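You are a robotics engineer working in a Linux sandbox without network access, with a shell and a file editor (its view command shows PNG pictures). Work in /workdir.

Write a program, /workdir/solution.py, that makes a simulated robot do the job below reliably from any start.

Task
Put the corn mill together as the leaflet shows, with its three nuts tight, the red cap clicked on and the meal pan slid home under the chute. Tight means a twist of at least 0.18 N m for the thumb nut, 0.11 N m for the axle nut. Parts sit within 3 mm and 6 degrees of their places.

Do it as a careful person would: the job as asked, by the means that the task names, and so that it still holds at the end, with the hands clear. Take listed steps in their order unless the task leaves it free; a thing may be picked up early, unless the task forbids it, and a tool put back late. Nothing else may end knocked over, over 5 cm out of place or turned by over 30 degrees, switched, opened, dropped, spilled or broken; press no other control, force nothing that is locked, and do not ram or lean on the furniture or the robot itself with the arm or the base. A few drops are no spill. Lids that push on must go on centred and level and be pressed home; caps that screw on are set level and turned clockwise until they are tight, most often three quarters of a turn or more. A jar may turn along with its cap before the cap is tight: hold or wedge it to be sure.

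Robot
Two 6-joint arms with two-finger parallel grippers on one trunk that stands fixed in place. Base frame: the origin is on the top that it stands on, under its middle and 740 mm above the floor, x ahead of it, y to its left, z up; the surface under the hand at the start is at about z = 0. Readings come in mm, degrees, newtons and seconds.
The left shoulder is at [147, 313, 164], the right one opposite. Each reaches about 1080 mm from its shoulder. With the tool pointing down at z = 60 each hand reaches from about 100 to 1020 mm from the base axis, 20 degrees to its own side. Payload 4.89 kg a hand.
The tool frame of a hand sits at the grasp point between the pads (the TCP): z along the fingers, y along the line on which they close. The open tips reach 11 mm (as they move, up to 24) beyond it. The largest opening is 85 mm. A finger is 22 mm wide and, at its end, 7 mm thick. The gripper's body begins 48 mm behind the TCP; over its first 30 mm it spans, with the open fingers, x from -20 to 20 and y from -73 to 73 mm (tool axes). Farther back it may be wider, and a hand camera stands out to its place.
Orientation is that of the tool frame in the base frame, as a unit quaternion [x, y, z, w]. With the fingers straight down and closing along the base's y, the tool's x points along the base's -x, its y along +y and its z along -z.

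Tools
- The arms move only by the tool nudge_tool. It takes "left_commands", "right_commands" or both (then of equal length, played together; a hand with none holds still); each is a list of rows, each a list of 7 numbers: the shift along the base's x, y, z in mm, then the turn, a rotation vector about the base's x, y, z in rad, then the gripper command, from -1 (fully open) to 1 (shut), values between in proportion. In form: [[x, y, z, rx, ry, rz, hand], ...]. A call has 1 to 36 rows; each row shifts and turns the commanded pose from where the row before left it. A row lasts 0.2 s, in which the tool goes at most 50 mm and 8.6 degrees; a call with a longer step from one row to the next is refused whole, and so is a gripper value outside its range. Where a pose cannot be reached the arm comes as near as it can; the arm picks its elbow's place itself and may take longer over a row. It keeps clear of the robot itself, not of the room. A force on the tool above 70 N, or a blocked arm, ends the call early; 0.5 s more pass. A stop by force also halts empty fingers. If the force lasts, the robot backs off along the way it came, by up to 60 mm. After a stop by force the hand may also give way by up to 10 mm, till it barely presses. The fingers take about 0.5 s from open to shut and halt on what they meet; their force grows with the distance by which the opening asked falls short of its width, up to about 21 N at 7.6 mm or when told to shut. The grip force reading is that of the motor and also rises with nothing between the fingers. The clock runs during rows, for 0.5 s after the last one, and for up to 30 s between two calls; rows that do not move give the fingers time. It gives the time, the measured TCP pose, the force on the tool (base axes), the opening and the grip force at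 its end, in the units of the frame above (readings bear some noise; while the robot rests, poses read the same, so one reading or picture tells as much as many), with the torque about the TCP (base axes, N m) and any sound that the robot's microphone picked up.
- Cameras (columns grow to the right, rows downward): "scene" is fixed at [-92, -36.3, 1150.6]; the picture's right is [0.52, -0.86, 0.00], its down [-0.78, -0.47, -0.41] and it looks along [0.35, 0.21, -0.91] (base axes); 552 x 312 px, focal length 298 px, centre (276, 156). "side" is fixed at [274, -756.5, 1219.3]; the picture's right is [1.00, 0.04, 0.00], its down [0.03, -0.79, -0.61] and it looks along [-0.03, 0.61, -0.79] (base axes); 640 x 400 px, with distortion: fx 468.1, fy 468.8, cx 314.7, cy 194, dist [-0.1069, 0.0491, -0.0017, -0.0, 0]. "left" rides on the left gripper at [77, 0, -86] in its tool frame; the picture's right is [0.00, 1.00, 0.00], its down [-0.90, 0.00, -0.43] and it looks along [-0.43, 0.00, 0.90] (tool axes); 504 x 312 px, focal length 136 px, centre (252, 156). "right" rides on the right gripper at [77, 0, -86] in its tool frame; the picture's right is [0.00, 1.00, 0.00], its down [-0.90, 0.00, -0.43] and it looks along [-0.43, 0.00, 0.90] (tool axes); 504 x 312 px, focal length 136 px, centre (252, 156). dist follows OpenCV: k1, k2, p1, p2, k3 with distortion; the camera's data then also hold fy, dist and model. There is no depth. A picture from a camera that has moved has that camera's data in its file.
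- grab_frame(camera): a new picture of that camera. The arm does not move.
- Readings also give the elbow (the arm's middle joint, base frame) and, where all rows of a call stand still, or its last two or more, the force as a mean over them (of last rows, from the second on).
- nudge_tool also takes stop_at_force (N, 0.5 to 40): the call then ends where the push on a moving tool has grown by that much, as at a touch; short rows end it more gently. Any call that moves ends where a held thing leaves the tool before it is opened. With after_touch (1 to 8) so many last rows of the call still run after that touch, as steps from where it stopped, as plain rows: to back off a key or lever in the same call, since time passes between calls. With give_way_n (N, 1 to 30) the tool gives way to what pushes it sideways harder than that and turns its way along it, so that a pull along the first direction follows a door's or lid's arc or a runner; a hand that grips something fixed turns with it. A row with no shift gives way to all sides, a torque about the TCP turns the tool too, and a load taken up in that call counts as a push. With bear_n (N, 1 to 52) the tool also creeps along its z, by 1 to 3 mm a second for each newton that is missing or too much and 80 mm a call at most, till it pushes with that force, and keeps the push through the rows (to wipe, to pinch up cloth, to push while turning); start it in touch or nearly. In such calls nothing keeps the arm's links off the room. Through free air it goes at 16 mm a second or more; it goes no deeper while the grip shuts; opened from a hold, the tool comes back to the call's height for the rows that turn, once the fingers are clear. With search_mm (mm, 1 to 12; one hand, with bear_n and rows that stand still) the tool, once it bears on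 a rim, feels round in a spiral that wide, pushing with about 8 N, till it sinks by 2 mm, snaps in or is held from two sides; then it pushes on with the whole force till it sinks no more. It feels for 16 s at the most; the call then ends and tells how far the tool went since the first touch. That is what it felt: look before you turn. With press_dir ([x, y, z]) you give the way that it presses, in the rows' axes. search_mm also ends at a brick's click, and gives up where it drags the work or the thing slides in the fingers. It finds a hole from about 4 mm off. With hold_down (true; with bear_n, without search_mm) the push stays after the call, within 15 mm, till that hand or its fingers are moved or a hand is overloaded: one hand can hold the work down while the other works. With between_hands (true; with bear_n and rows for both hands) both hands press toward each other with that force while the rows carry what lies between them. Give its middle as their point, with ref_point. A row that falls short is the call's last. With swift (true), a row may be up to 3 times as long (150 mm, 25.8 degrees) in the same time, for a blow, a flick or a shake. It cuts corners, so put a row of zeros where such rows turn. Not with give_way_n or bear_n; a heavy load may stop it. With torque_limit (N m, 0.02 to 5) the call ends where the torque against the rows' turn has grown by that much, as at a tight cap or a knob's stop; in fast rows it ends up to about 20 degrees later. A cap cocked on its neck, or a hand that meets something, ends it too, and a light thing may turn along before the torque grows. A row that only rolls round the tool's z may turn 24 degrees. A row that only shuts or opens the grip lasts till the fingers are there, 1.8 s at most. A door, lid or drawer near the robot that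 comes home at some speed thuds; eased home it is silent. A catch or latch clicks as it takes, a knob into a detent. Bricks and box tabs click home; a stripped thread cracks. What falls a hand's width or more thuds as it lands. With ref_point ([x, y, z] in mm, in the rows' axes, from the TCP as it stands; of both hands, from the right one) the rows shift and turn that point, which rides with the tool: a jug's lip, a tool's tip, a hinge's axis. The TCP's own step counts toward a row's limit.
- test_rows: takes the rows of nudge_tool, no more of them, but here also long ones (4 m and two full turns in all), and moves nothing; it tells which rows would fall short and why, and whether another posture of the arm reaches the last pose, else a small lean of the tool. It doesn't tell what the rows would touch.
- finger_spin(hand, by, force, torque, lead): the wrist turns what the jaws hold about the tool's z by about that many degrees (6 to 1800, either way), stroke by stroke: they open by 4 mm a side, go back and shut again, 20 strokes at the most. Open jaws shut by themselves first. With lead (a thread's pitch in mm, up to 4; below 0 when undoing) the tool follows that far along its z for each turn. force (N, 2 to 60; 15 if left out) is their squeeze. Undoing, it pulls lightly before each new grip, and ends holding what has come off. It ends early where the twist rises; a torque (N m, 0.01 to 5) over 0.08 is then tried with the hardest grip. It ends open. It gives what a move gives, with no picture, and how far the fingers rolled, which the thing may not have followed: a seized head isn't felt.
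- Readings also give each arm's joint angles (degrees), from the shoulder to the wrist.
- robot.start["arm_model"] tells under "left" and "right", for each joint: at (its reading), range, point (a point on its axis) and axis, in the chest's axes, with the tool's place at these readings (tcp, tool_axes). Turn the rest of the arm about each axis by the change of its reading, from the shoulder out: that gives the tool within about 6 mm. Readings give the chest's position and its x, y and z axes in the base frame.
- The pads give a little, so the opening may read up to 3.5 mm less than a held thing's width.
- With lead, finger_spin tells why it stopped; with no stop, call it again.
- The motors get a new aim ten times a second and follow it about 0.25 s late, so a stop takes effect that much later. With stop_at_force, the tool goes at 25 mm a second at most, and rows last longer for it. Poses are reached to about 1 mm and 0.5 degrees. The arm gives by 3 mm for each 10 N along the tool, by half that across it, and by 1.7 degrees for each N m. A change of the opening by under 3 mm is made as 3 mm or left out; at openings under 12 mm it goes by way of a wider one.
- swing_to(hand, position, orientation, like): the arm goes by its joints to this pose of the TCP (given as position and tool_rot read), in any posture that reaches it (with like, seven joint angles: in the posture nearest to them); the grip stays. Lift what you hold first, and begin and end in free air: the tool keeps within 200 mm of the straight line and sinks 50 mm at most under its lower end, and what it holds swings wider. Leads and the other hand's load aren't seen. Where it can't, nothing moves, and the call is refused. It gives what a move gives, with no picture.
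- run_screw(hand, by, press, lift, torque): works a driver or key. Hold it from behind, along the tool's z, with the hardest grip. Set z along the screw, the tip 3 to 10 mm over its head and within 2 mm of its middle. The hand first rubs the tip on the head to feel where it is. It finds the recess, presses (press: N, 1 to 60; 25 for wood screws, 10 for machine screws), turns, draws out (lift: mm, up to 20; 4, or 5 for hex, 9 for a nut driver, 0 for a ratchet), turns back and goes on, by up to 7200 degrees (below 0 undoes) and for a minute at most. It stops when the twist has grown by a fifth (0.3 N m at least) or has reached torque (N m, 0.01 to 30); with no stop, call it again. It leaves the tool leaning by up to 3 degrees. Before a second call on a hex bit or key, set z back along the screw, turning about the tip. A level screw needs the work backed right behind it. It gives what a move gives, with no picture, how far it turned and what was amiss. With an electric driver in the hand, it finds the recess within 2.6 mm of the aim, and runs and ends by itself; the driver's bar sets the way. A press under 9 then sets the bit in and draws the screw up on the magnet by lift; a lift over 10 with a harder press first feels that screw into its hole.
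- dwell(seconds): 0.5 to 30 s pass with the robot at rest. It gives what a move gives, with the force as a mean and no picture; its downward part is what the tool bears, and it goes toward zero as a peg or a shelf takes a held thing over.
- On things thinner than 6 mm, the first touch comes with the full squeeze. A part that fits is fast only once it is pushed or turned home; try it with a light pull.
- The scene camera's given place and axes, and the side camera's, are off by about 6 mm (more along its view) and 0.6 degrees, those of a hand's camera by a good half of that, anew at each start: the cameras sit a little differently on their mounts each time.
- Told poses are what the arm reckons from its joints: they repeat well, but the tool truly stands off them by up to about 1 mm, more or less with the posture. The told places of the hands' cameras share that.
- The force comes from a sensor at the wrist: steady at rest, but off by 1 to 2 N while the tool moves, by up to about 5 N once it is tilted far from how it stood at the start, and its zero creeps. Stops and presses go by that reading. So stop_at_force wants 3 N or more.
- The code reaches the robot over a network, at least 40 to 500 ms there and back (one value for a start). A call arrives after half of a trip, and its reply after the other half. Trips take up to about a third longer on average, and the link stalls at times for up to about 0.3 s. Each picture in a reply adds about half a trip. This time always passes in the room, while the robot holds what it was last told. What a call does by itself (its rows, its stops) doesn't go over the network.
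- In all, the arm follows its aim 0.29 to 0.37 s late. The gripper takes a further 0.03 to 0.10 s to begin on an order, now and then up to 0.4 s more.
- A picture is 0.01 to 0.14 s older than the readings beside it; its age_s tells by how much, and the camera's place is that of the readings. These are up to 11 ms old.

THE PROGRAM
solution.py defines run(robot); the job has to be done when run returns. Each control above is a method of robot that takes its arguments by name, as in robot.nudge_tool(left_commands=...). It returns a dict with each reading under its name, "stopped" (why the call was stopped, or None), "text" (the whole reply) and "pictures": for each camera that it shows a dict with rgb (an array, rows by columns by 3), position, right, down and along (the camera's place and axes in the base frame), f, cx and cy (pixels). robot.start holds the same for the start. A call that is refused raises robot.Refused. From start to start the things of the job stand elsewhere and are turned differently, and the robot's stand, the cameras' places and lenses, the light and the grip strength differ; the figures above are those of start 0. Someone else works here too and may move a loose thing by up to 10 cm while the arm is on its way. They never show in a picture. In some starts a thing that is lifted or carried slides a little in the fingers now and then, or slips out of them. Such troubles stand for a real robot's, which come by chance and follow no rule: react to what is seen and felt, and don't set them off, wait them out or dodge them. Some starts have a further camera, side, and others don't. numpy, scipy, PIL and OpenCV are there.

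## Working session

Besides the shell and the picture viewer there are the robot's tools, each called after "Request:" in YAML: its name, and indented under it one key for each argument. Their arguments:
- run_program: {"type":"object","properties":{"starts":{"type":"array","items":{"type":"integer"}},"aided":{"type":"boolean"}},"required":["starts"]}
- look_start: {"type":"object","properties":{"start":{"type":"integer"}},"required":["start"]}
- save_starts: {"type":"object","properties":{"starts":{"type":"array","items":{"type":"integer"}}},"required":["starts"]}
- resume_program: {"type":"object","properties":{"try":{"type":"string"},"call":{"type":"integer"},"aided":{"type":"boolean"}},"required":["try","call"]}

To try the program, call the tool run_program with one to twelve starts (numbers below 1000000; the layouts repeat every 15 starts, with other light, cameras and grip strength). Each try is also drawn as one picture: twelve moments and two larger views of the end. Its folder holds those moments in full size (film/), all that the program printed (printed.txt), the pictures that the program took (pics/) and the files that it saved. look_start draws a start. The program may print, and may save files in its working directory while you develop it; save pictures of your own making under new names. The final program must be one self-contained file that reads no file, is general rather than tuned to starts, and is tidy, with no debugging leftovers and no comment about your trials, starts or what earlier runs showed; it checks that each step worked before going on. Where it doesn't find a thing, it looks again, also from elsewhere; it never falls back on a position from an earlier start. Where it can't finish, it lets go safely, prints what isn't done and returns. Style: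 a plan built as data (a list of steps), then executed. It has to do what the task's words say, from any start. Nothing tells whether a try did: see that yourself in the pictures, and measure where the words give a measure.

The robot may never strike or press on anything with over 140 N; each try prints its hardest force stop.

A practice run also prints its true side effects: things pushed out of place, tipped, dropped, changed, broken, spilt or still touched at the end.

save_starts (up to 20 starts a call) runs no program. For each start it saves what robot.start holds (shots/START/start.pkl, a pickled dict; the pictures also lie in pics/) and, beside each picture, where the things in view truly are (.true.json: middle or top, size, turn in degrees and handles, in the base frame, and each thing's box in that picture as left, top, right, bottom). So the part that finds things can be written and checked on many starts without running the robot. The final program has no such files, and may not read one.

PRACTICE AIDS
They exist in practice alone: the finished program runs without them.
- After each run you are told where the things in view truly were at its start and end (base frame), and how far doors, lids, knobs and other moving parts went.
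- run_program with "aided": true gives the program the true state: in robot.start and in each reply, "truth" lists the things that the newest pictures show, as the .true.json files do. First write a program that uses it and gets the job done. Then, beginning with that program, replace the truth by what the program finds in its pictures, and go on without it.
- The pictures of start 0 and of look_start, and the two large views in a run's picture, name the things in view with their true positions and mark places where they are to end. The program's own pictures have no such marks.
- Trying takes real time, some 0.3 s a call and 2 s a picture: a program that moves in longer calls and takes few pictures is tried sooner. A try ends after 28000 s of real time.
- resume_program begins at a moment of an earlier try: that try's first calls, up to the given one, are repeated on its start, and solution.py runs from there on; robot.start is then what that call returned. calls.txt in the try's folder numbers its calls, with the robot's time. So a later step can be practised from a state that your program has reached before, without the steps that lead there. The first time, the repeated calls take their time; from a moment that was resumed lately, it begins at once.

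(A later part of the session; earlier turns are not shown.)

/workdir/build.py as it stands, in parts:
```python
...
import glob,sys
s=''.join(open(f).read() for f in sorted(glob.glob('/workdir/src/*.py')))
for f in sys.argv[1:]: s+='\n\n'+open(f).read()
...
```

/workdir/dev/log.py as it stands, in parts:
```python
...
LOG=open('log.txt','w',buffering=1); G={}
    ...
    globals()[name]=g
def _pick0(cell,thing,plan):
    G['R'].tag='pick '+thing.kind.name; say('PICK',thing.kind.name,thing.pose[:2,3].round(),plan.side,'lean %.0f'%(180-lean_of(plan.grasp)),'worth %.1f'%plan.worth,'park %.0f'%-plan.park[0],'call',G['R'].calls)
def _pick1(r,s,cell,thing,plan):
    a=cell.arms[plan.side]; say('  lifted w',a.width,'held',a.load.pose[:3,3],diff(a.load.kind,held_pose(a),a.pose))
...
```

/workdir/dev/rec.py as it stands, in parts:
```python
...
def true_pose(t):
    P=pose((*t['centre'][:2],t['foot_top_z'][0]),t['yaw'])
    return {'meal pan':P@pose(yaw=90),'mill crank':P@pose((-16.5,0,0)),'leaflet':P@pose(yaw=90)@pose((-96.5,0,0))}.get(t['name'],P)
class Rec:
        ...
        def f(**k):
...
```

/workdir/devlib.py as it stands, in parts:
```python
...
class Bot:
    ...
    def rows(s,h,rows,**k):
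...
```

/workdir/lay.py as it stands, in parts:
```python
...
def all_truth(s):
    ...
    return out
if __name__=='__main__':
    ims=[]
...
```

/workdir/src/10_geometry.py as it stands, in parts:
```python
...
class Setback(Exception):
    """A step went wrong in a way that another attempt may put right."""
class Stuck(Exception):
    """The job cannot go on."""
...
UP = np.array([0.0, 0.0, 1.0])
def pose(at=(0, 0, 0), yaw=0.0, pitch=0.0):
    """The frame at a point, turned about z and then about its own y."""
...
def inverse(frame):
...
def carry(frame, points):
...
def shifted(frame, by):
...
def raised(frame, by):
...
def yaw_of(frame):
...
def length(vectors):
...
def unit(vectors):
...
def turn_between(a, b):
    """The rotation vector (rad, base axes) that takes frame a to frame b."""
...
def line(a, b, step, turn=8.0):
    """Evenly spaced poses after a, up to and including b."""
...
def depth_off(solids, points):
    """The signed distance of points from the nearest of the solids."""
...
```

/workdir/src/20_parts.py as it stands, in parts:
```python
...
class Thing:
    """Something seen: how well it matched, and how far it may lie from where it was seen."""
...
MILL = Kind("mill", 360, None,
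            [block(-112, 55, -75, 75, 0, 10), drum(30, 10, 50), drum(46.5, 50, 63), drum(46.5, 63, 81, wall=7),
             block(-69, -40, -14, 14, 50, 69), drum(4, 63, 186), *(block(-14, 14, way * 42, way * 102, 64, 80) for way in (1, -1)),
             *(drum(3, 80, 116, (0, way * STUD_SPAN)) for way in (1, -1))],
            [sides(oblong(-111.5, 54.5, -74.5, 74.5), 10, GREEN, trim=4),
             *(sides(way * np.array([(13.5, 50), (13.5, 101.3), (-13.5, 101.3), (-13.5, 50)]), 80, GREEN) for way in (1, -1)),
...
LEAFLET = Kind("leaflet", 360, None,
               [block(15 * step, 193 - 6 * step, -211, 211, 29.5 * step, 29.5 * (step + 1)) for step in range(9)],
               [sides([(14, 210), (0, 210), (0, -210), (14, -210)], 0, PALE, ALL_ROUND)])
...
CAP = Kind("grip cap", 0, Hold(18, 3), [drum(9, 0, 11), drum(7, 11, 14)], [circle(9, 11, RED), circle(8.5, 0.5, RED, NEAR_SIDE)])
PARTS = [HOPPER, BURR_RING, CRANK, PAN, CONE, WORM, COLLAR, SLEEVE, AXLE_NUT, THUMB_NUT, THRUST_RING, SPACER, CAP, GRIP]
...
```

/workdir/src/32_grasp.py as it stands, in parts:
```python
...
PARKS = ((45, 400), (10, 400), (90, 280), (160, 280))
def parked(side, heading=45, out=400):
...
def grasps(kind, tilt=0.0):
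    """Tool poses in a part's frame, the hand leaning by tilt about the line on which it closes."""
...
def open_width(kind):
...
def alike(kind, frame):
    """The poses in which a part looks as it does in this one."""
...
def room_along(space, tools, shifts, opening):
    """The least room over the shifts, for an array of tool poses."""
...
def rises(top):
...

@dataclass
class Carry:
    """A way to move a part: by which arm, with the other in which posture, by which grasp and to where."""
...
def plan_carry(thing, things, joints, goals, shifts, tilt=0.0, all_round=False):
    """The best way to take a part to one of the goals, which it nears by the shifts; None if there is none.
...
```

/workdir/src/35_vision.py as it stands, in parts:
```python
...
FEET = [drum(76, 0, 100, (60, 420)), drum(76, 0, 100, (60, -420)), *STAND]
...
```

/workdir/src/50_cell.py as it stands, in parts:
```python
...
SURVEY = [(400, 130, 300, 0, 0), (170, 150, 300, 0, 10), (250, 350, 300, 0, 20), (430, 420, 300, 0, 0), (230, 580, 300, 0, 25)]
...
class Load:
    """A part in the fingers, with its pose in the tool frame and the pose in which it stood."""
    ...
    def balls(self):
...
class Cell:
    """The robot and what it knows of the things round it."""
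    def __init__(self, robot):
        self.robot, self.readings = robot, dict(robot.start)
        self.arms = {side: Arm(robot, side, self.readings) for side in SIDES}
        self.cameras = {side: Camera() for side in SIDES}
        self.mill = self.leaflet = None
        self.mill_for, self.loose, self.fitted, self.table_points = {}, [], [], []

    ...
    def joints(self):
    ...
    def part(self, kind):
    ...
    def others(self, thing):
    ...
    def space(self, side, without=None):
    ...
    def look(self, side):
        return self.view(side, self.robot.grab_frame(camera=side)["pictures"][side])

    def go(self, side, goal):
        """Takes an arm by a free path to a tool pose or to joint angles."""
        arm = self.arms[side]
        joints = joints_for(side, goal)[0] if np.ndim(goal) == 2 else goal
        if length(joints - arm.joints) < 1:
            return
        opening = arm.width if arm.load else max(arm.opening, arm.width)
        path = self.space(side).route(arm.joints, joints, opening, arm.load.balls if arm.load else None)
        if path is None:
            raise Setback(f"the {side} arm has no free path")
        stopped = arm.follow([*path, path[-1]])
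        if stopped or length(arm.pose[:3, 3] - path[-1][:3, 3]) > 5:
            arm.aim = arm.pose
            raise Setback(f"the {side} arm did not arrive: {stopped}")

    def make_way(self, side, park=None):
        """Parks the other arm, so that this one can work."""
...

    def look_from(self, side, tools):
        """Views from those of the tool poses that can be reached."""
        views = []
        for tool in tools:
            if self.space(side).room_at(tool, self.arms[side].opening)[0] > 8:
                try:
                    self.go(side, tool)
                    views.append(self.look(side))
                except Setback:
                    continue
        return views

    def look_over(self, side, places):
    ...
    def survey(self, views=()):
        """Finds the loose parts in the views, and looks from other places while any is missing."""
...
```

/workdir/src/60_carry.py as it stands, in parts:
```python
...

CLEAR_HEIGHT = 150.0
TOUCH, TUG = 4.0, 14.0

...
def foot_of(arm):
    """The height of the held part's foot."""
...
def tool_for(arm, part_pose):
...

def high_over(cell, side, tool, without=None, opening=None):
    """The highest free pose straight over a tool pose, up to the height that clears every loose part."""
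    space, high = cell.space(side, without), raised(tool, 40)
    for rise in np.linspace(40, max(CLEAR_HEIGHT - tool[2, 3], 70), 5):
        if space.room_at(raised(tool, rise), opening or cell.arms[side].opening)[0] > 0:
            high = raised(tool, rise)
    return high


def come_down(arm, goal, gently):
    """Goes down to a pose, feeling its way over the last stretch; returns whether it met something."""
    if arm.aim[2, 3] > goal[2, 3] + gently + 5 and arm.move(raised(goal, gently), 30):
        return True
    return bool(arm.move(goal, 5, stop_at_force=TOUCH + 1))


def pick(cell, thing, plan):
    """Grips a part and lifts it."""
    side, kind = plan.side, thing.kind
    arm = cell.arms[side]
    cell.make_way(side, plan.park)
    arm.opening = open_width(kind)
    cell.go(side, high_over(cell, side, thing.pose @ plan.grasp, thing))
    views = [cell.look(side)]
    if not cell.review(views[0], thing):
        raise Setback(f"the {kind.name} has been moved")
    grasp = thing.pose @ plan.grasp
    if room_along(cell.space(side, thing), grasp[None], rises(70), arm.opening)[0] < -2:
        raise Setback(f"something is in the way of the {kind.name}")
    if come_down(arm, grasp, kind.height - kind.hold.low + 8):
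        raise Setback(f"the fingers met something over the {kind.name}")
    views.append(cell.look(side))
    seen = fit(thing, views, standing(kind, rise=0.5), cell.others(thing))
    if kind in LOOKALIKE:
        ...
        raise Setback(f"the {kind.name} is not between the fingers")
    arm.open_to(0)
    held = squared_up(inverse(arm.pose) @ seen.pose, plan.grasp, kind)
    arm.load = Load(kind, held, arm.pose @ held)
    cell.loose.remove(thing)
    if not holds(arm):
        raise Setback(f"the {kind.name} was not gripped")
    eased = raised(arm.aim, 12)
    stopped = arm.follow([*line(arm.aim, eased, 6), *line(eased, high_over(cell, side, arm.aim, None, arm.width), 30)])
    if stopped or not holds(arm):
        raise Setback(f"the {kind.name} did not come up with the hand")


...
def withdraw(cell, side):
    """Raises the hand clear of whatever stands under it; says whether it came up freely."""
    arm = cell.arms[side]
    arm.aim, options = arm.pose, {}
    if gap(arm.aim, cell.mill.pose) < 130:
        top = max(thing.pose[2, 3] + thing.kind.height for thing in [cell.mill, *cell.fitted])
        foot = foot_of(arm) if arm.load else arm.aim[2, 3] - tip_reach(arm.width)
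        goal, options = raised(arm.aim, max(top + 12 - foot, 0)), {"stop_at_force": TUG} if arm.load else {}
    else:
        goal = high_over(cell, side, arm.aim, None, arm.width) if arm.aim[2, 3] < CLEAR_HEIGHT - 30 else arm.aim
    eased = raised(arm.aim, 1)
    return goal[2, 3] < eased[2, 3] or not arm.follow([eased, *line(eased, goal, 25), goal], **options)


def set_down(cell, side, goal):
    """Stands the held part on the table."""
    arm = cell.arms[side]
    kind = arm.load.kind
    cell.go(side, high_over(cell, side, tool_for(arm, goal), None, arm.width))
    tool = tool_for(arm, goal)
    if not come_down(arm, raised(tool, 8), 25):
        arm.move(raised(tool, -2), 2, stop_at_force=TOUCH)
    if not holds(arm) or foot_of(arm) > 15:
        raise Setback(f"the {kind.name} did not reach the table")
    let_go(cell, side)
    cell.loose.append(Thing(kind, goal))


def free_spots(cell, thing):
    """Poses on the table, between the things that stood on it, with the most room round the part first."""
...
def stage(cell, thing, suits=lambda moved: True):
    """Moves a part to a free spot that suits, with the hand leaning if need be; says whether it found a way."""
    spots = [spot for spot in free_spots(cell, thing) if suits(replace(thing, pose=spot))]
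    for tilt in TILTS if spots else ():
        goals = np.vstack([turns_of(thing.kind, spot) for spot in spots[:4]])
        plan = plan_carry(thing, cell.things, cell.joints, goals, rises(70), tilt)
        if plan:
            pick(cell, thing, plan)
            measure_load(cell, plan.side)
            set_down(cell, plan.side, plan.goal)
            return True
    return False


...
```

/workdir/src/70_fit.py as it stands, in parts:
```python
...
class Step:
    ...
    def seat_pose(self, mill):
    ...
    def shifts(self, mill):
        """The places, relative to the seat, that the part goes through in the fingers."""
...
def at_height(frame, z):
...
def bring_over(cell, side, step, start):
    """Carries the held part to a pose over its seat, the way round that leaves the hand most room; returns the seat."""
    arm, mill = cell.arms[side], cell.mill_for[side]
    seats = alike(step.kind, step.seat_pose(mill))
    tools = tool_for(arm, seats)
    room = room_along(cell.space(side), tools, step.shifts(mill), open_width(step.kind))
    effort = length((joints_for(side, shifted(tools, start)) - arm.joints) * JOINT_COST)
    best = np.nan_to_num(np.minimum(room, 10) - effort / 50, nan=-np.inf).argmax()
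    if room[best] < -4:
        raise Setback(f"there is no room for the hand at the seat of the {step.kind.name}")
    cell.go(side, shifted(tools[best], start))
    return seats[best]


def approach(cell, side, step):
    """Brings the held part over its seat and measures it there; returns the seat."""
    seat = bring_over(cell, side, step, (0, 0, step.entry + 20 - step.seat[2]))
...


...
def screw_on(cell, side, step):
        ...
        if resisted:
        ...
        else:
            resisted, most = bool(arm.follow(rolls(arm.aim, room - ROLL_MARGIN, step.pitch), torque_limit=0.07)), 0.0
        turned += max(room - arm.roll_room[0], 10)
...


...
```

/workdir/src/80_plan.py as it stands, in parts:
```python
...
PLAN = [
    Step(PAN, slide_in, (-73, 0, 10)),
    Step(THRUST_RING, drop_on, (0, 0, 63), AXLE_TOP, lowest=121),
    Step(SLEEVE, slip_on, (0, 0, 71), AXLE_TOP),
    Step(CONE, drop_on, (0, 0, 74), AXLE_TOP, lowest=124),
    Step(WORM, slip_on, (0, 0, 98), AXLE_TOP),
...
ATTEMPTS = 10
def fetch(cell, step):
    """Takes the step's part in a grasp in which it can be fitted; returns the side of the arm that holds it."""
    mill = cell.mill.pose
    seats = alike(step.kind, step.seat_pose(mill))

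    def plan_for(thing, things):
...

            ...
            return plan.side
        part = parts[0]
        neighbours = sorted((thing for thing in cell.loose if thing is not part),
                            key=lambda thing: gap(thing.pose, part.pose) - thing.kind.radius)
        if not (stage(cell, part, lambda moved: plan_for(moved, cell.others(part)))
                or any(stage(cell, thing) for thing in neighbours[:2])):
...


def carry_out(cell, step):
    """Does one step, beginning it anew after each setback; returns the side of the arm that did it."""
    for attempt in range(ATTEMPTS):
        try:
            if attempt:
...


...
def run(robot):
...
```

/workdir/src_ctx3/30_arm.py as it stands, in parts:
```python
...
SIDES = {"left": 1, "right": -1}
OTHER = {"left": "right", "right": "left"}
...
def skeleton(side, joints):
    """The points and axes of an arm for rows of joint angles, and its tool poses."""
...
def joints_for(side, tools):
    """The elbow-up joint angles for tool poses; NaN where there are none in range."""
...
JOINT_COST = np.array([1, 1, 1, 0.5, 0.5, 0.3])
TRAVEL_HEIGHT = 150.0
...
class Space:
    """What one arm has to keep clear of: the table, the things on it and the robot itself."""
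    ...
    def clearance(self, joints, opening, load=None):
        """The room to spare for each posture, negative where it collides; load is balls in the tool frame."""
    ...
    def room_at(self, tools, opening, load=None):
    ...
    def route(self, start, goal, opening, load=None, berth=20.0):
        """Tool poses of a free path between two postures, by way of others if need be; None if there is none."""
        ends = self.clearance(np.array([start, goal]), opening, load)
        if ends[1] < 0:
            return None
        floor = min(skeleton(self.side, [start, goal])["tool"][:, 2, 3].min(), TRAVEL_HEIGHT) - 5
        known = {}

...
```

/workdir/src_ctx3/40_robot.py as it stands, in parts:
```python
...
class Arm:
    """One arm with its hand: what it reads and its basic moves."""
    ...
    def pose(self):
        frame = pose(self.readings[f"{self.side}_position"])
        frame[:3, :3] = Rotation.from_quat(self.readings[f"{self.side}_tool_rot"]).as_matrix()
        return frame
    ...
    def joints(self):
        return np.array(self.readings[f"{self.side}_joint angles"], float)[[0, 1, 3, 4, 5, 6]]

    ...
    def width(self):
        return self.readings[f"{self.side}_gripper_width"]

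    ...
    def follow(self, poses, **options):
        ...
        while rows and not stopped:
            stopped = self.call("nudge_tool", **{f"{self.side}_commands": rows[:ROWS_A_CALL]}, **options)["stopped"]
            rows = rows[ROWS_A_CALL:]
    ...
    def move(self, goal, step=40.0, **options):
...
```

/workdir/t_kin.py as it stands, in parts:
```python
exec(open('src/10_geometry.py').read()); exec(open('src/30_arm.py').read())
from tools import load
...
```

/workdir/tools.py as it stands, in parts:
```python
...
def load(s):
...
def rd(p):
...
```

```bash
cd /workdir; cat > mock.py <<'EOF'
"""kinematic mock: planning and paths only.  python mock.py layouts [seed]"""
import glob,pickle,sys,time,json
exec(''.join(open(f).read() for f in sorted(glob.glob('/workdir/src/*.py'))))
from lay import all_truth
np.set_printoptions(suppress=True,precision=1,linewidth=160)
KINDS={k.name:k for k in PARTS}
def true_pose(t):
    P=pose((*t['centre'][:2],0),t['yaw'])
    return {'meal pan':P@pose(yaw=90),'mill crank':P@pose((-16.5,0,0))}.get(t['name'],P)
class Fake:
    class Refused(Exception): pass
    def __init__(s,start):
        s.start={k:v for k,v in start.items() if k!='pictures'}; s.rd=dict(s.start); s.t=0; s.width=None; s.cmd={}
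        for h in SIDES:
            P=pose(s.rd[h+'_position']); P[:3,:3]=Rotation.from_quat(s.rd[h+'_tool_rot']).as_matrix(); s.cmd[h]=P
    def nudge_tool(s,**k):
        h='left' if 'left_commands' in k else 'right'; rows=np.array(k[h+'_commands']); P=s.cmd[h]; stopped=None
        assert len(rows)<=36
        if 'stop_at_force' in k and abs(rows[:,0].sum())>30: rows=rows[:-3]; stopped='force'
        for r in rows:
            a=np.degrees(length(r[3:6])); roll=abs(unit(r[3:6])@P[:3,2])>.995
            if length(r[:3])>50 or a>(24 if roll else 8.6): raise s.Refused(f'row {r}')
            P=P.copy(); P[:3,3]+=r[:3]; P[:3,:3]=Rotation.from_rotvec(r[3:6]).as_matrix()@P[:3,:3]
            j=joints_for(h,P)[0]
            if not np.isfinite(j).all(): LOG.append(f'UNREACHABLE {h} {P[:3,3]}'); raise s.Refused('unreachable')
        s.cmd[h]=P; s.t+=.2*len(rows)+.8; w=(1-rows[-1,6])/2*85
        s.rd.update({h+'_position':P[:3,3].tolist(),h+'_tool_rot':Rotation.from_matrix(P[:3,:3]).as_quat().tolist(),h+'_joint angles':[j[0],j[1],0,*j[2:]],h+'_gripper_width':w if w>1 else s.width,'stopped':stopped})
        return dict(s.rd)
MILLS=pickle.load(open('/workdir/mills.pkl','rb'))
def prepare(self):
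    m,l=MILLS[LAY]; m=pose((*(m[:2,3]/10).round()*10,0)); self.mill=Thing(MILL,m,doubt=0); self.leaflet=Thing(LEAFLET,l,doubt=3); self.mill_for={h:m for h in SIDES}
    self.loose=[Thing(KINDS[t['name']],true_pose(t)) for t in all_truth(LAY) if t['name'] in KINDS]
    G['have']=[t.kind for t in self.loose]
    for k in PARTS:
        for _ in range(k.count-G['have'].count(k)): 
            t=Thing(k,pose((300,0,0))); self.table_points=[u.pose[:2,3] for u in self.things]; t.pose=free_spots(self,t)[0]; self.loose.append(t)
    self.table_points=[t.pose[:2,3] for t in self.things]; G['cell']=self
    for side in SIDES: self.make_way(side); self.look_over(side,SURVEY)
Cell.prepare=prepare; Cell.look=lambda self,side:None
def review(self,view,target):
    self.robot.width=target.kind.hold.width
    if RNG is not None and RNG.random()<PM and not getattr(target,'moved',0):
        target.moved=1; hull=cv2.convexHull(np.array(self.table_points,np.float32))
        for _ in range(50):
            a=RNG.uniform(0,6.28); P=shifted(target.pose,RNG.uniform(50,100)*np.array([np.cos(a),np.sin(a),0]))@pose(yaw=RNG.uniform(-25,25))
            g=carry(P,target.kind.balls[:,:3])
            if cv2.pointPolygonTest(hull,tuple(P[:2,3]),True)>-40 and depth_off(FEET,g).min()>20 and all(depth_off(o.kind.solids,carry(inverse(o.pose),g)).min()>18 for o in self.others(target)): target.pose=P; return False
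    return True
Cell.review=review
def fit(thing,*a,**k): return replace(thing,match=.9)
def tell_apart(*a): pass
def pin_offset(*a): return np.zeros(3)
def sink(arm,z,edges):
    low=G['step'].lowest; arm.move(at_height(arm.aim,max(z,low)+arm.aim[2,3]-foot_of(arm)),4.5); return z<low
def tighten(arm,step,slack): return .3
_f=Arm.follow
def follow(self,poses,**o):
    r=_f(self,poses,**o)
    if 'torque_limit' in o:
        G['n']=G.get('n',0)+1
        if G['n']%7==0: return 'torque'
    if 'torque_limit' in o:
        room=G['cell'].space(self.side).room_at(np.array(poses),self.width+8).min()
        if room<-3: LOG.append(f'stroke room {room:.0f} {G["step"].kind.name} {self.side}')
    return r
Arm.follow=follow
_co=carry_out
def carry_out(cell,step): G['step']=step; return _co(cell,step)
_stage=stage
def stage(cell,thing,*a):
    r=_stage(cell,thing,*a); LOG.append(f'stage {thing.kind.name} {r}'); return r
for s in PLAN:
    if s.kind is CAP: s.skill=slip_on
_p=print
def print(*a): LOG.append(' '.join(map(str,a)))
G={}; PM=.35
if __name__=='__main__':
    for LAY in eval(sys.argv[1]):
      for seed in (eval(sys.argv[2]) if len(sys.argv)>2 else [None]):
        RNG=None if seed is None else np.random.default_rng(seed*100+LAY); LOG=[]; G.clear(); t0=time.process_time()
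        R=Fake(pickle.load(open(f'/workdir/shots/{LAY}/start.pkl','rb'))); run(R)
        _p(LAY,seed,len(G['have']),'sim %.0f cpu %.0f'%(R.t,time.process_time()-t0),[l for l in LOG if 'been moved' not in l],flush=True)
EOF
export OMP_NUM_THREADS=1 OPENBLAS_NUM_THREADS=1; (timeout 550 python mock.py "range(0,15,2)" > m0.txt 2>&1 & timeout 550 python mock.py "range(1,15,2)" > m1.txt 2>&1; wait); cat m0.txt m1.txt | cut -c1-600
```

```text
0 None 15 sim 673 cpu 16 ['stage cone burr True', 'stage axle nut True', 'crank grip: the left arm has no free path', 'crank grip: the left arm has no free path', 'crank grip: the left arm has no free path', 'crank grip: the left arm has no free path', 'crank grip: the left arm has no free path', 'crank grip: the left arm has no free path', 'crank grip: the left arm has no free path', 'crank grip: the left arm has no free path', 'crank grip: the left arm has no free path', 'crank grip: the left arm has no free path', 'Not done: crank grip, grip cap (the crank grip could not be fitted)']
2 None 16 sim 527 cpu 23 ['stage square drive sleeve True', 'stage cone burr True', 'stage thumb nut True', 'spacing collar: the right arm has no free path', 'spacing collar: the right arm has no free path', 'spacing collar: the right arm has no free path', 'spacing collar: the right arm has no free path', 'spacing collar: the right arm has no free path', 'spacing collar: the right arm has no free path', 'spacing collar: the right arm has no free path', 'spacing collar: the right arm has no free path', 'spacing collar: the right arm has no free path', 'spacing collar: the right arm has no free
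4 None 16 sim 691 cpu 12 ['stage burr ring True', 'stage thumb nut True']
6 None 16 sim 423 cpu 30 ['stage meal pan True', 'stage stud spacer True', 'thumb nut: the left arm has no free path', 'thumb nut: the left arm has no free path', 'thumb nut: the left arm has no free path', 'thumb nut: the left arm has no free path', 'thumb nut: the left arm has no free path', 'thumb nut: the left arm has no free path', 'thumb nut: the left arm has no free path', 'thumb nut: the left arm has no free path', 'thumb nut: the left arm has no free path', 'thumb nut: the left arm has no free path', 'Not done: thumb nut, spacing collar, mill crank, axle nut, crank grip, grip cap (the
8 None 16 sim 632 cpu 6 []
10 None 16 sim 644 cpu 9 ['stage stud spacer True']
12 None 16 sim 37 cpu 21 ['meal pan: the left arm has no free path', 'meal pan: the left arm has no free path', 'meal pan: the left arm has no free path', 'meal pan: the left arm has no free path', 'meal pan: the left arm has no free path', 'meal pan: the left arm has no free path', 'meal pan: the left arm has no free path', 'meal pan: the left arm has no free path', 'meal pan: the left arm has no free path', 'meal pan: the left arm has no free path', 'Not done: meal pan, thrust ring, square drive sleeve, cone burr, feed worm, burr ring, corn hopper, stud spacer, stud spacer, thumb nut, thumb 
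14 None 16 sim 612 cpu 6 []
1 None 16 sim 154 cpu 2 ['feed worm: the right arm has no free path', 'feed worm: the right arm has no free path', 'feed worm: the right arm has no free path', 'feed worm: the right arm has no free path', 'feed worm: the right arm has no free path', 'feed worm: the right arm has no free path', 'feed worm: the right arm has no free path', 'feed worm: the right arm has no free path', 'feed worm: the right arm has no free path', 'feed worm: the right arm has no free path', 'Not done: feed worm, burr ring, corn hopper, stud spacer, stud spacer, thumb nut, thumb nut, spacing collar, mill crank, axl
3 None 16 sim 653 cpu 8 ['stage meal pan True']
5 None 16 sim 635 cpu 17 ['mill crank: the right arm has no free path', 'mill crank: the right arm has no free path', 'mill crank: the right arm has no free path', 'mill crank: the right arm has no free path', 'mill crank: the right arm has no free path', 'mill crank: the right arm has no free path', 'mill crank: the right arm has no free path', 'mill crank: the right arm has no free path', 'mill crank: the right arm has no free path', 'mill crank: the right arm has no free path', 'Not done: mill crank, axle nut, crank grip, grip cap (the mill crank could not be fitted)']
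7 None 16 sim 110 cpu 10 ['cone burr: the right arm has no free path', 'cone burr: the right arm has no free path', 'cone burr: the right arm has no free path', 'cone burr: the right arm has no free path', 'cone burr: the right arm has no free path', 'cone burr: the right arm has no free path', 'cone burr: the right arm has no free path', 'cone burr: the right arm has no free path', 'cone burr: the right arm has no free path', 'cone burr: the right arm has no free path', 'Not done: cone burr, feed worm, burr ring, corn hopper, stud spacer, stud spacer, thumb nut, thumb nut, spacing collar, mil
9 None 16 sim 692 cpu 11 ['stage cone burr True', 'stage stud spacer True', 'stage grip cap True']
11 None 16 sim 631 cpu 7 ['stage thumb nut True']
13 None 16 sim 39 cpu 10 ['meal pan: the left arm has no free path', 'meal pan: the left arm has no free path', 'meal pan: the left arm has no free path', 'meal pan: the left arm has no free path', 'meal pan: the left arm has no free path', 'meal pan: the left arm has no free path', 'meal pan: the left arm has no free path', 'meal pan: the left arm has no free path', 'meal pan: the left arm has no free path', 'meal pan: the left arm has no free path', 'Not done: meal pan, thrust ring, square drive sleeve, cone burr, feed worm, burr ring, corn hopper, stud spacer, stud spacer, thumb nut, thumb 
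```

```bash
cd /workdir; cat > t6.py <<'EOF'
import mock,sys,traceback,pickle
from mock import *
from builtins import print
_go=Cell.go
class Done(Exception): pass
def go(self,side,goal):
    try: return _go(self,side,goal)
    except Setback as e:
        st=[f.name for f in traceback.extract_stack()[-4:-1]]
        if 'look_from' in st: raise
        arm=self.arms[side]; j=joints_for(side,goal)[0] if np.ndim(goal)==2 else goal; op=arm.width if arm.load else max(arm.opening,arm.width); L=arm.load.balls if arm.load else None
        sp=self.space(side); T=skeleton(side,[arm.joints,j])['tool']
        print(mock.LAY,st,side,mock.G['step'].kind.name,'load',L is not None,'\n  from',T[0,:3,3],arm.joints,'to',T[1,:3,3],j,'other',self.arms[OTHER[side]].joints[:3])
        for name,s in (('all',sp),('nothings',Space(side,[],sp.other_joints)),('farother',Space(side,sp.things,parked(OTHER[side],160,280)))):
            print('   ',name,s.clearance(np.linspace(arm.joints,j,14),op,L).round(0))
        if 'make_way' not in st[-1:]: raise Done
        raise
Cell.go=go
for mock.LAY in (0,1,2,5,6,7,12,13):
    mock.RNG=None; mock.LOG=[]; mock.G.clear(); mock.ATTEMPTS=1
    try: run(Fake(pickle.load(open(f'/workdir/shots/{mock.LAY}/start.pkl','rb'))))
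    except Done: pass
EOF
export OMP_NUM_THREADS=1 OPENBLAS_NUM_THREADS=1; python t6.py 2>&1 | cut -c1-230
```

```text
0 ['carry_out', 'fetch', 'pick'] left crank grip load False 
  from [260.  130.  244.6] [ 33.1 -22.1 122.5 100.5  90.  158. ] to [  78. -215.  150.] [ 76.2  22.8  91.9 114.7  90.  164.2] other [-90.  -28.5 106.1]
    all [ 31.  32.  37.  50.  50.  50.  50.  50.  37.  -3. -15. -19. -13.   5.]
    nothings [100. 100. 100. 100. 100. 100. 100.  85.  37.  -3. -15. -19. -13.   5.]
    farother [31. 32. 37. 50. 50. 50. 50. 50. 50. 50. 50. 50. 50. 50.]
1 ['carry_out', 'fetch', 'pick'] right feed worm load False 
  from [ 437.6 -608.1  380. ] [-45.  -12.2  95.9  83.8  90.   -0. ] to [159. 337. 150.] [ 72.4  39.8  64.7 104.5  90.  -24.6] other [-160.   -28.5  106.1]
    all [50. 50. 50. 50. 50. 50. 45. 33. 43. 50. 50. 50. -1. -1.]
    nothings [100. 100. 100. 100. 100. 100. 100. 100. 100. 100. 100. 100.  -1.  -1.]
    farother [50. 50. 50. 50. 50. 50. 45. 33. 43. 50. 50. 50. -1. -1.]
2 ['fetch', 'pick', 'make_way'] left cone burr load False 
  from [477.2 357.5 380. ] [-10.  -12.2  95.9  83.8  90.   -0. ] to [437.6 608.1 380. ] [-45.  -12.2  95.9  83.8  90.    0. ] other [62.1 18.2 97.6]
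    all [ -6. -11. -15. -18. -21. -23. -24. -24. -23. -22. -20. -17. -13.  -9.]
    nothings [ -6. -11. -15. -18. -21. -23. -24. -24. -23. -22. -20. -17. -13.  -9.]
    farother [50. 50. 50. 50. 50. 50. 50. 50. 50. 50. 50. 50. 50. 50.]
2 ['carry_out', 'fetch', 'pick'] right spacing collar load False 
  from [ 437.6 -608.1  380. ] [-45.  -12.2  95.9  83.8  90.    0. ] to [ 62. 273. 150.] [ 78.7  30.2  80.7 110.8  90.   -5.3] other [-90.  -28.5 106.1]
    all [ 50.  50.  50.  50.  50.  50.  47.  50.  50.  50.  50. -31. -83.  32.]
    nothings [100. 100. 100. 100. 100. 100. 100. 100. 100. 100. 100. -31. -83.  32.]
    farother [50. 50. 50. 50. 50. 50. 47. 50. 50. 50. 50. 50. 50. 50.]
5 ['slip_on', 'approach', 'bring_over'] right mill crank load True 
  from [313.1 402.3 150. ] [ 63.9  57.4  32.8  90.2  90.  -92.1] to [310.  -20.  235.3] [ 41.5  -3.2 109.6 106.4  90.   41.5] other [-10.  -12.2  95.9]
    all [ 25.  -7. -33. -42. -27.  -0.  50.  50.  50.  50.  50.  44.  29.  17.]
    nothings [ 25.  -7. -33. -42. -27.  -0.  67. 100. 100. 100. 100. 100. 100. 100.]
    farother [-0. -1. -2. 12. 41. 50. 50. 50. 50. 50. 50. 44. 29. 17.]
6 ['stage', 'stage', 'pick'] left thumb nut load False 
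  from [310.   68.  220.9] [ 36.5  -8.4 116.5 108.1  90.  158. ] to [  58.1 -295.3  150. ] [ 80.4  29.5  84.9 124.   93.   17.1] other [-90.  -28.5 106.1]
    all [ 50.  47.  29.  15.  32.  46.  34.  -7. -21. -33. -31. -19.  -5.  38.]
    nothings [100. 100. 100. 100. 100.  88.  34.  -7. -21. -33. -31. -19.  -5.  38.]
    farother [50. 47. 29. 15. 32. 46. 50. 50. 50. 50. 50. 50. 50. 40.]
7 ['carry_out', 'fetch', 'pick'] right cone burr load False 
  from [ 320. -120.  222.] [ 29.4 -13.9 120.6 106.7  90.  -60.6] to [101.  235.   84.2] [ 74.6  29.6  92.4 121.9  90.  -64.4] other [-90.  -28.5 106.1]
    all [ 37.  39.  50.  50.  50.  50.  50.  50.  50.  27.  -7. -16. -12.  14.]
    nothings [100. 100. 100. 100. 100. 100. 100. 100.  69.  27.  -7. -16. -12.  14.]
    farother [37. 39. 50. 50. 50. 50. 50. 50. 50. 50. 50. 50. 50. 47.]
12 ['stage', 'stage', 'pick'] left meal pan load False 
  from [437.6 608.1 380. ] [-45.  -12.2  95.9  83.8  90.   -0. ] to [ 189.3 -442.1  131.4] [  70.4   67.9   13.8   75.6   82.1 -128. ] other [-10.  -12.2  95.9]
    all [ 50.  50.  50.  50.  50.  49.  29.  36.  30.   1.  -7. -87. -16.  41.]
    nothings [100. 100. 100. 100.  86.  49.  29.  36.  65. 100.  -7. -87. -16.  41.]
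    farother [ 50.  50.  50.  50.  50.  49.  29.  36.  30.   1.  50.  50.  23. -67.]
13 ['carry_out', 'fetch', 'pick'] left meal pan load False 
  from [437.6 608.1 380. ] [-45.  -12.2  95.9  83.8  90.   -0. ] to [  56. -205.  150.] [ 78.   21.5  93.7 115.3  90.   85. ] other [-90.  -28.5 106.1]
    all [ 50.  50.  50.  50.  50.  50.  50.  50.  50.  50.  34. -13. -30.  11.]
    nothings [100. 100. 100. 100. 100. 100. 100. 100. 100. 100. 100. -13. -30.  11.]
    farother [50. 50. 50. 50. 50. 50. 50. 50. 50. 50. 34. 50. 50. 50.]
```

```bash
cd /workdir; python - <<'EOF'
def sub(f,a,b):
    s=open(f).read(); assert s.count(a)==1,(f,a,s.count(a)); open(f,'w').write(s.replace(a,b))
def cut(f,a,b,new):
    s=open(f).read(); i=s.index(a); j=s.index(b,i) if b else len(s); open(f,'w').write(s[:i]+new+s[j:])
g='src/32_grasp.py'
cut(g,'@dataclass\nclass Carry',None,'''def hover(space, tool, opening):
    """The highest free pose straight over a tool pose, up to the height that clears every loose part."""
    poses = np.array([raised(tool, rise) for rise in np.linspace(40, max(TRAVEL_HEIGHT - tool[2, 3], 70), 5)])
    return poses[np.flatnonzero(space.room_at(poses, opening) > 0).max(initial=0)]


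@dataclass
class Carry:
    """A way to move a part: by which arm, with the other in which posture, by which grasp and to where."""
    thing: Thing
    side: str
    park: np.ndarray
    grasp: np.ndarray
    goal: np.ndarray
    worth: float

    def likeness(self, other):
        """From 0 for another part or arm to 1 for the same grasp."""
        if self.thing.kind is not other.thing.kind or self.side != other.side:
            return 0.0
        return 1.0 if np.degrees(length(turn_between(self.grasp, other.grasp))) < 40 else 0.3


def carries(thing, things, joints, goals, shifts, tilt=0.0, all_round=False):
    """The ways to take a part to one of the goals, which it nears by the shifts.

    With all_round, the hand needs room at every goal that its wrist can turn to.
    """
    kind, choices, found = thing.kind, grasps(thing.kind, tilt), []
    for side, (heading, out) in itertools.product(SIDES, PARKS):
        park = parked(OTHER[side], heading, out)
        space = Space(side, [other for other in things if other is not thing], park)
        at_part = room_along(space, thing.pose @ choices, rises(70), open_width(kind))
        usable, at_part = choices[at_part > 0], at_part[at_part > 0]
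        if not len(usable):
            continue
        at_goal = room_along(space, goals[:, None] @ usable, shifts, open_width(kind))
        if all_round:
            at_goal = np.minimum(at_goal, np.where(np.isfinite(at_goal), at_goal, np.inf).min(0))
        start = joints_for(side, thing.pose @ usable)
        end = joints_for(side, goals[:, None] @ usable).reshape(*at_goal.shape, 6)
        effort = (length((start - joints[side]) * JOINT_COST) + length((end - start) * JOINT_COST)
                  + length((park - joints[OTHER[side]]) * JOINT_COST) + 3 * np.maximum(start[:, 1] - 30, 0))
        worth = np.minimum(at_part, 10) + np.minimum(at_goal, 10) / 2 - effort / 100
        worth = np.where(at_goal > 0, worth, -np.inf)
        found += [Carry(thing, side, park, grasp, goals[column.argmax()], column.max())
                  for grasp, column in zip(usable, worth.T) if column.max() > -np.inf]
    return found
''')
a='src/30_arm.py'
sub(a,'''        ends = self.clearance(np.array([start, goal]), opening, load)
        if ends[1] < 0:
            return None
''','''        if length(goal - start) < 1:
            return []
        ends = self.clearance(np.array([start, goal]), opening, load)
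        if ends[1] < -3:
            return None
''')
c='src/50_cell.py'
cut(c,'    def go(self, side, goal):','    def look_from','''    def path(self, side, goal):
        """A free path to a tool pose or to joint angles; None if there is none."""
        arm = self.arms[side]
        joints = joints_for(side, goal)[0] if np.ndim(goal) == 2 else goal
        opening, load = (arm.width, arm.load.balls) if arm.load else (arm.opening, None)
        return self.space(side).route(arm.joints, joints, opening, load)

    def travel(self, side, path):
        arm = self.arms[side]
        if path is None:
            raise Setback(f"the {side} arm has no free path")
        if len(path):
            stopped = arm.follow([*path, path[-1]])
            if stopped or length(arm.pose[:3, 3] - path[-1][:3, 3]) > 5:
                arm.aim = arm.pose
                raise Setback(f"the {side} arm did not arrive: {stopped}")

    def go(self, side, goal):
        self.travel(side, self.path(side, goal))

    def retreat_for(self, side, park):
        """The posture that an arm has to be in for the other one to reach its park; None if none will do."""
        arm, other = self.arms[side], self.arms[OTHER[side]]
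        for retreat in (arm.joints, *(parked(side, *place) for place in PARKS)):
            if (Space(other.side, self.things, retreat).route(other.joints, park, other.opening) is not None
                    and self.path(side, retreat) is not None):
                return retreat
        return None

    def make_way(self, side, park=None):
        """Parks the other arm, so that this one can work."""
        park = parked(OTHER[side]) if park is None else park
        retreat = self.retreat_for(side, park)
        if retreat is None:
            raise Setback("the arms are in each other's way")
        self.go(side, retreat)
        self.go(OTHER[side], park)

    def has_paths(self, plan, shift):
        """Whether the arm can get to the part, and with it to its goal shifted by so much."""
        thing, side, opening = plan.thing, plan.side, open_width(plan.thing.kind)
        retreat, space = self.retreat_for(side, plan.park), Space(side, self.others(thing), plan.park)
        if retreat is None:
            return False
        over_part = joints_for(side, hover(space, thing.pose @ plan.grasp, opening))[0]
        over_goal = joints_for(side, shifted(plan.goal @ plan.grasp, shift))[0]
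        load = Load(thing.kind, inverse(plan.grasp), thing.pose)
        return (Space(side, self.things, plan.park).route(retreat, over_part, opening) is not None
                and space.route(over_part, over_goal, thing.kind.hold.width, load.balls) is not None)

    def choose(self, plans, shift):
        """The best plan that has free paths, shunning what is like the plans that came to nothing; None if there is none."""
        blocked = []
        for _ in range(min(len(plans), 12)):
            plan = max(plans, key=lambda plan: plan.worth - 3 * sum(map(plan.likeness, self.attempted))
                       - 8 * sum(plan.likeness(other) for other in blocked if np.allclose(other.park, plan.park)))
            if self.has_paths(plan, shift):
                self.attempted.append(plan)
                return plan
            blocked.append(plan)
            plans = [other for other in plans if other is not plan]
        return None

''')
sub(c,"self.mill_for, self.loose, self.fitted, self.table_points = {}, [], [], []","self.mill_for, self.loose, self.fitted, self.table_points, self.attempted = {}, [], [], [], []")
k='src/60_carry.py'
cut(k,'def high_over','def come_down','')
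sub(k,'CLEAR_HEIGHT = 150.0\n','')
sub(k,'''def pick(cell, thing, plan):
    """Grips a part and lifts it."""
    side, kind = plan.side, thing.kind
''','''def pick(cell, plan):
    """Grips a part and lifts it."""
    side, thing, kind = plan.side, plan.thing, plan.thing.kind
''')
sub(k,"cell.go(side, high_over(cell, side, thing.pose @ plan.grasp, thing))","cell.go(side, hover(cell.space(side, thing), thing.pose @ plan.grasp, arm.opening))")
sub(k,"line(eased, high_over(cell, side, arm.aim, None, arm.width), 30)","line(eased, hover(cell.space(side), arm.aim, arm.opening or open_width(kind)), 30)".replace("arm.opening or ",""))
sub(k,"high_over(cell, side, arm.aim, None, arm.width) if arm.aim[2, 3] < CLEAR_HEIGHT - 30 else arm.aim","hover(cell.space(side), arm.aim, arm.width) if arm.aim[2, 3] < TRAVEL_HEIGHT - 30 else arm.aim")
sub(k,'''    cell.go(side, high_over(cell, side, tool_for(arm, goal), None, arm.width))
    tool = tool_for(arm, goal)
''','''    tool = tool_for(arm, goal)
    path = cell.path(side, hover(cell.space(side), tool, open_width(kind)))
    cell.travel(side, cell.path(side, raised(tool, 70)) if path is None else path)
''')
sub(k,'''        plan = plan_carry(thing, cell.things, cell.joints, goals, rises(70), tilt)
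        if plan:
            pick(cell, thing, plan)
''','''        plan = cell.choose(carries(thing, cell.things, cell.joints, goals, rises(70), tilt), 70 * UP)
        if plan:
            pick(cell, plan)
''')
f='src/70_fit.py'
cut(f,"    best = np.nan_to_num(np.minimum(room, 10)","def approach",'''    for best in np.argsort(np.nan_to_num(effort / 50 - np.minimum(room, 10), nan=np.inf))[:8]:
        path = cell.path(side, shifted(tools[best], start)) if room[best] > -4 else None
        if path is not None:
            cell.travel(side, path)
            return seats[best]
    raise Setback(f"the hand has no way to the seat of the {step.kind.name}")


''')
p='src/80_plan.py'
cut(p,"    mill = cell.mill.pose\n    seats","        part = parts[0]",'''    seats, shifts = alike(step.kind, step.seat_pose(cell.mill.pose)), step.shifts(cell.mill.pose)

    def plans_for(thing, things):
        return carries(thing, things, cell.joints, seats, shifts, all_round=step.pitch > 0)

    for _ in range(4):
        if not any(thing.kind is step.kind for thing in cell.loose):
            cell.survey()
        parts = [thing for thing in cell.loose if thing.kind is step.kind]
        if not parts:
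            raise Stuck(f"the {step.kind.name} was not found")
        plan = cell.choose([plan for thing in parts for plan in plans_for(thing, cell.things)], shifts[-1])
        if plan:
            pick(cell, plan)
            return plan.side
''')
sub(p,"plan_for(moved, cell.others(part))","plans_for(moved, cell.others(part))")
sub(p,'''    for attempt in range(ATTEMPTS):
        try:''','''    cell.attempted.clear()
    for attempt in range(ATTEMPTS):
        try:''')
l='dev/log.py'
sub(l,"def _pick0(cell,thing,plan):\n","def _pick0(cell,plan):\n    thing=plan.thing\n")
sub(l,"def _pick1(r,s,cell,thing,plan):","def _pick1(r,s,cell,plan):")
EOF
grep -n "high_over\|plan_carry\|CLEAR_HEIGHT" src/*; cat > mk2.sh <<'EOF'
export OMP_NUM_THREADS=1 OPENBLAS_NUM_THREADS=1
(timeout 570 python mock.py "range(0,15,2)" $1 > m0.txt 2>&1 & timeout 570 python mock.py "range(1,15,2)" $1 > m1.txt 2>&1; wait); cat m0.txt m1.txt | sort -n | cut -c1-${2:-420}
EOF
bash mk2.sh
```

```text
0 None 15 sim 752 cpu 27 ['stage cone burr True', 'stage axle nut True', 'stage grip cap True']
1 None 16 sim 684 cpu 23 ['stage spacing collar True', 'stage axle nut True']
2 None 16 sim 693 cpu 29 ['stage square drive sleeve True', 'stage cone burr True', 'stage thumb nut True']
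3 None 16 sim 654 cpu 13 ['stage meal pan True']
4 None 16 sim 680 cpu 17 ['stage burr ring True', 'stage thumb nut True']
5 None 16 sim 615 cpu 12 []
6 None 16 sim 703 cpu 24 ['stage meal pan True', 'stage stud spacer True', 'stage thumb nut True']
7 None 16 sim 693 cpu 25 ['stage stud spacer True', 'stage thumb nut True', 'stage grip cap True']
8 None 16 sim 623 cpu 12 []
9 None 16 sim 695 cpu 24 ['stage cone burr True', 'stage stud spacer True', 'stage grip cap True']
10 None 16 sim 641 cpu 18 ['stage stud spacer True']
11 None 16 sim 625 cpu 15 ['stage thumb nut True']
12 None 16 sim 655 cpu 23 ['stage meal pan True', 'stage crank grip True']
13 None 16 sim 635 cpu 12 []
14 None 16 sim 609 cpu 13 []
```

```bash
cd /workdir; bash mk2.sh "[1,2]" 330
```

```text
0 1 15 sim 525 cpu 64 ['stage cone burr True', 'stage burr ring False', 'stage mill crank True', 'stage burr ring False', 'stage burr ring False', 'stage mill crank True', 'stage burr ring False', 'stage burr ring False', 'stage mill crank True', 'stage burr ring False', 'stage mill crank True', 'stage burr ring False', 'stage m
0 2 15 sim 836 cpu 50 ['stage cone burr True', 'stage axle nut True', 'stage axle nut True', 'stage grip cap True']
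1 1 16 sim 702 cpu 27 ['stage spacing collar True', 'stage axle nut True']
1 2 16 sim 731 cpu 34 ['stage corn hopper True', 'stage spacing collar True', 'stage axle nut True']
2 1 16 sim 723 cpu 47 ['stage square drive sleeve True']
2 2 16 sim 737 cpu 51 ['stage cone burr True', 'stage thumb nut True']
3 1 16 sim 643 cpu 19 ['UNREACHABLE left [ 322.  -434.   148.7]', 'grip cap: nudge_tool was refused: unreachable', 'UNREACHABLE left [ 322.  -434.   148.7]', 'grip cap: nudge_tool was refused: unreachable', 'UNREACHABLE left [ 322.  -434.   148.7]', 'grip cap: nudge_tool was refused: unreachable', 'UNREACHABLE left [ 322.  -434.
3 2 16 sim 667 cpu 17 ['stage meal pan True']
4 1 16 sim 671 cpu 21 ['stage burr ring True']
4 2 16 sim 686 cpu 21 ['stage burr ring True', 'stage thumb nut True']
5 1 16 sim 648 cpu 17 []
5 2 16 sim 634 cpu 17 []
6 1 16 sim 738 cpu 39 ['stage meal pan True', 'stage stud spacer True', 'stage thumb nut True', 'stage thumb nut True']
6 2 16 sim 674 cpu 27 ['stage meal pan True']
7 1 16 sim 711 cpu 37 ['stage thumb nut True', 'stage thumb nut True', 'stage grip cap True']
7 2 16 sim 748 cpu 36 ['stage stud spacer True', 'stage thumb nut True', 'stage grip cap True']
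8 1 16 sim 639 cpu 16 []
8 2 16 sim 641 cpu 17 []
9 1 16 sim 705 cpu 32 ['stage stud spacer True', 'stage grip cap True']
9 2 16 sim 719 cpu 34 ['stage stud spacer True', 'stage grip cap True']
10 1 16 sim 651 cpu 21 ['stage stud spacer True']
10 2 16 sim 648 cpu 23 []
11 1 16 sim 646 cpu 24 []
11 2 16 sim 645 cpu 20 []
12 1 16 sim 709 cpu 36 ['stage meal pan True', 'stage crank grip True', 'stage grip cap True']
12 2 16 sim 724 cpu 37 ['stage meal pan True', 'stage stud spacer True', 'stage crank grip True']
13 1 16 sim 661 cpu 15 []
13 2 16 sim 651 cpu 17 []
14 1 16 sim 686 cpu 24 []
14 2 16 sim 664 cpu 22 ['stage meal pan True']
```

```bash
cd /workdir; cat > t7.py <<'EOF'
import mock,sys,traceback,pickle
from mock import *
from builtins import print
import builtins
_pick=mock.pick
def pick(cell,plan):
    mock.LOG.append(f'pick {plan.thing.kind.name} {plan.thing.pose[:2,3]} {yaw_of(plan.thing.pose):.0f} {plan.side} park {plan.park[0]:.0f} worth {plan.worth:.1f} {joints_for(plan.side,plan.thing.pose@plan.grasp)[0]}'); return _pick(cell,plan)
mock.pick=pick
LAY,seed=map(int,sys.argv[1:3]); mock.LAY=LAY
mock.RNG=np.random.default_rng(seed*100+LAY); mock.LOG=[]; mock.ATTEMPTS=4
run(Fake(pickle.load(open(f'/workdir/shots/{mock.LAY}/start.pkl','rb'))))
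for l in mock.LOG[-int(sys.argv[3]):]: print(l[:200])
c=mock.G['cell']
for t in c.loose: print(t.kind.name,t.pose[:2,3],round(yaw_of(t.pose)))
EOF
export OMP_NUM_THREADS=1 OPENBLAS_NUM_THREADS=1; python t7.py 3 1 14 > a.txt & python t7.py 0 1 16 > b.txt; wait; cat a.txt b.txt
```

```text
axle nut: the axle nut has been moved
pick axle nut [ 304.2 -362.6] 132 left park -10 worth 13.5 [ 63.3  54.   57.4 111.5  90.  -14.3]
pick crank grip [ 142. -276.] 40 left park -160 worth 12.5 [ 72.3  37.7  85.5 123.2  90.   82.3]
pick grip cap [ 322. -434.] 25 left park -160 worth 12.4 [64.3 68.2 29.4 97.7 90.  74.3]
grip cap: the grip cap has been moved
UNREACHABLE left [ 322.  -434.   148.7]
grip cap: nudge_tool was refused: unreachable
UNREACHABLE left [ 322.  -434.   148.7]
grip cap: nudge_tool was refused: unreachable
UNREACHABLE left [ 322.  -434.   148.7]
grip cap: nudge_tool was refused: unreachable
Not done: grip cap (the grip cap could not be fitted)
UNREACHABLE left [ 322.  -434.   148.7]
The hands could not be parked: nudge_tool was refused: unreachable
grip cap [ 379.4 -438.8] 11
stage burr ring False
pick mill crank [390. 360.] 90 right park -45 worth 13.6 [ 58.   58.3  48.8 107.2  90.  148. ]
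burr ring: the mill crank has been moved
stage burr ring False
pick mill crank [320.5 320.7] 72 right park -45 worth 14.0 [ 60.8  49.1  66.8 115.9  90.  168.4]
stage mill crank True
stage burr ring False
pick mill crank [390. 300.] 90 left park -10 worth 13.2 [ -2.5  -0.7 144.8 144.1  90.   87.5]
stage mill crank True
stage burr ring False
pick mill crank [390. 300.] 90 left park -10 worth 14.4 [ -2.5  -0.7 144.8 144.1  90.  -92.5]
stage mill crank True
stage burr ring False
pick mill crank [390. 300.] 90 right park -45 worth 12.8 [ 55.6  50.   65.1 115.   90.  -34.4]
burr ring: the mill crank has been moved
Not done: burr ring, corn hopper, stud spacer, stud spacer, thumb nut, thumb nut, spacing collar, mill crank, axle nut, crank grip, grip cap (the burr ring could not be fitted)
burr ring [214.8 420.7] -117
corn hopper [ 494. -139.] -166
stud spacer [183.   0.] 69
spacing collar [191. 292.] -46
crank grip [  78. -215.] -32
thumb nut [264. 299.] -78
thumb nut [ 169. -255.] -39
grip cap [270.   2.] 57
axle nut [367. 115.] 155
stud spacer [330. -40.] 0
mill crank [376.5 248.2] 81
```

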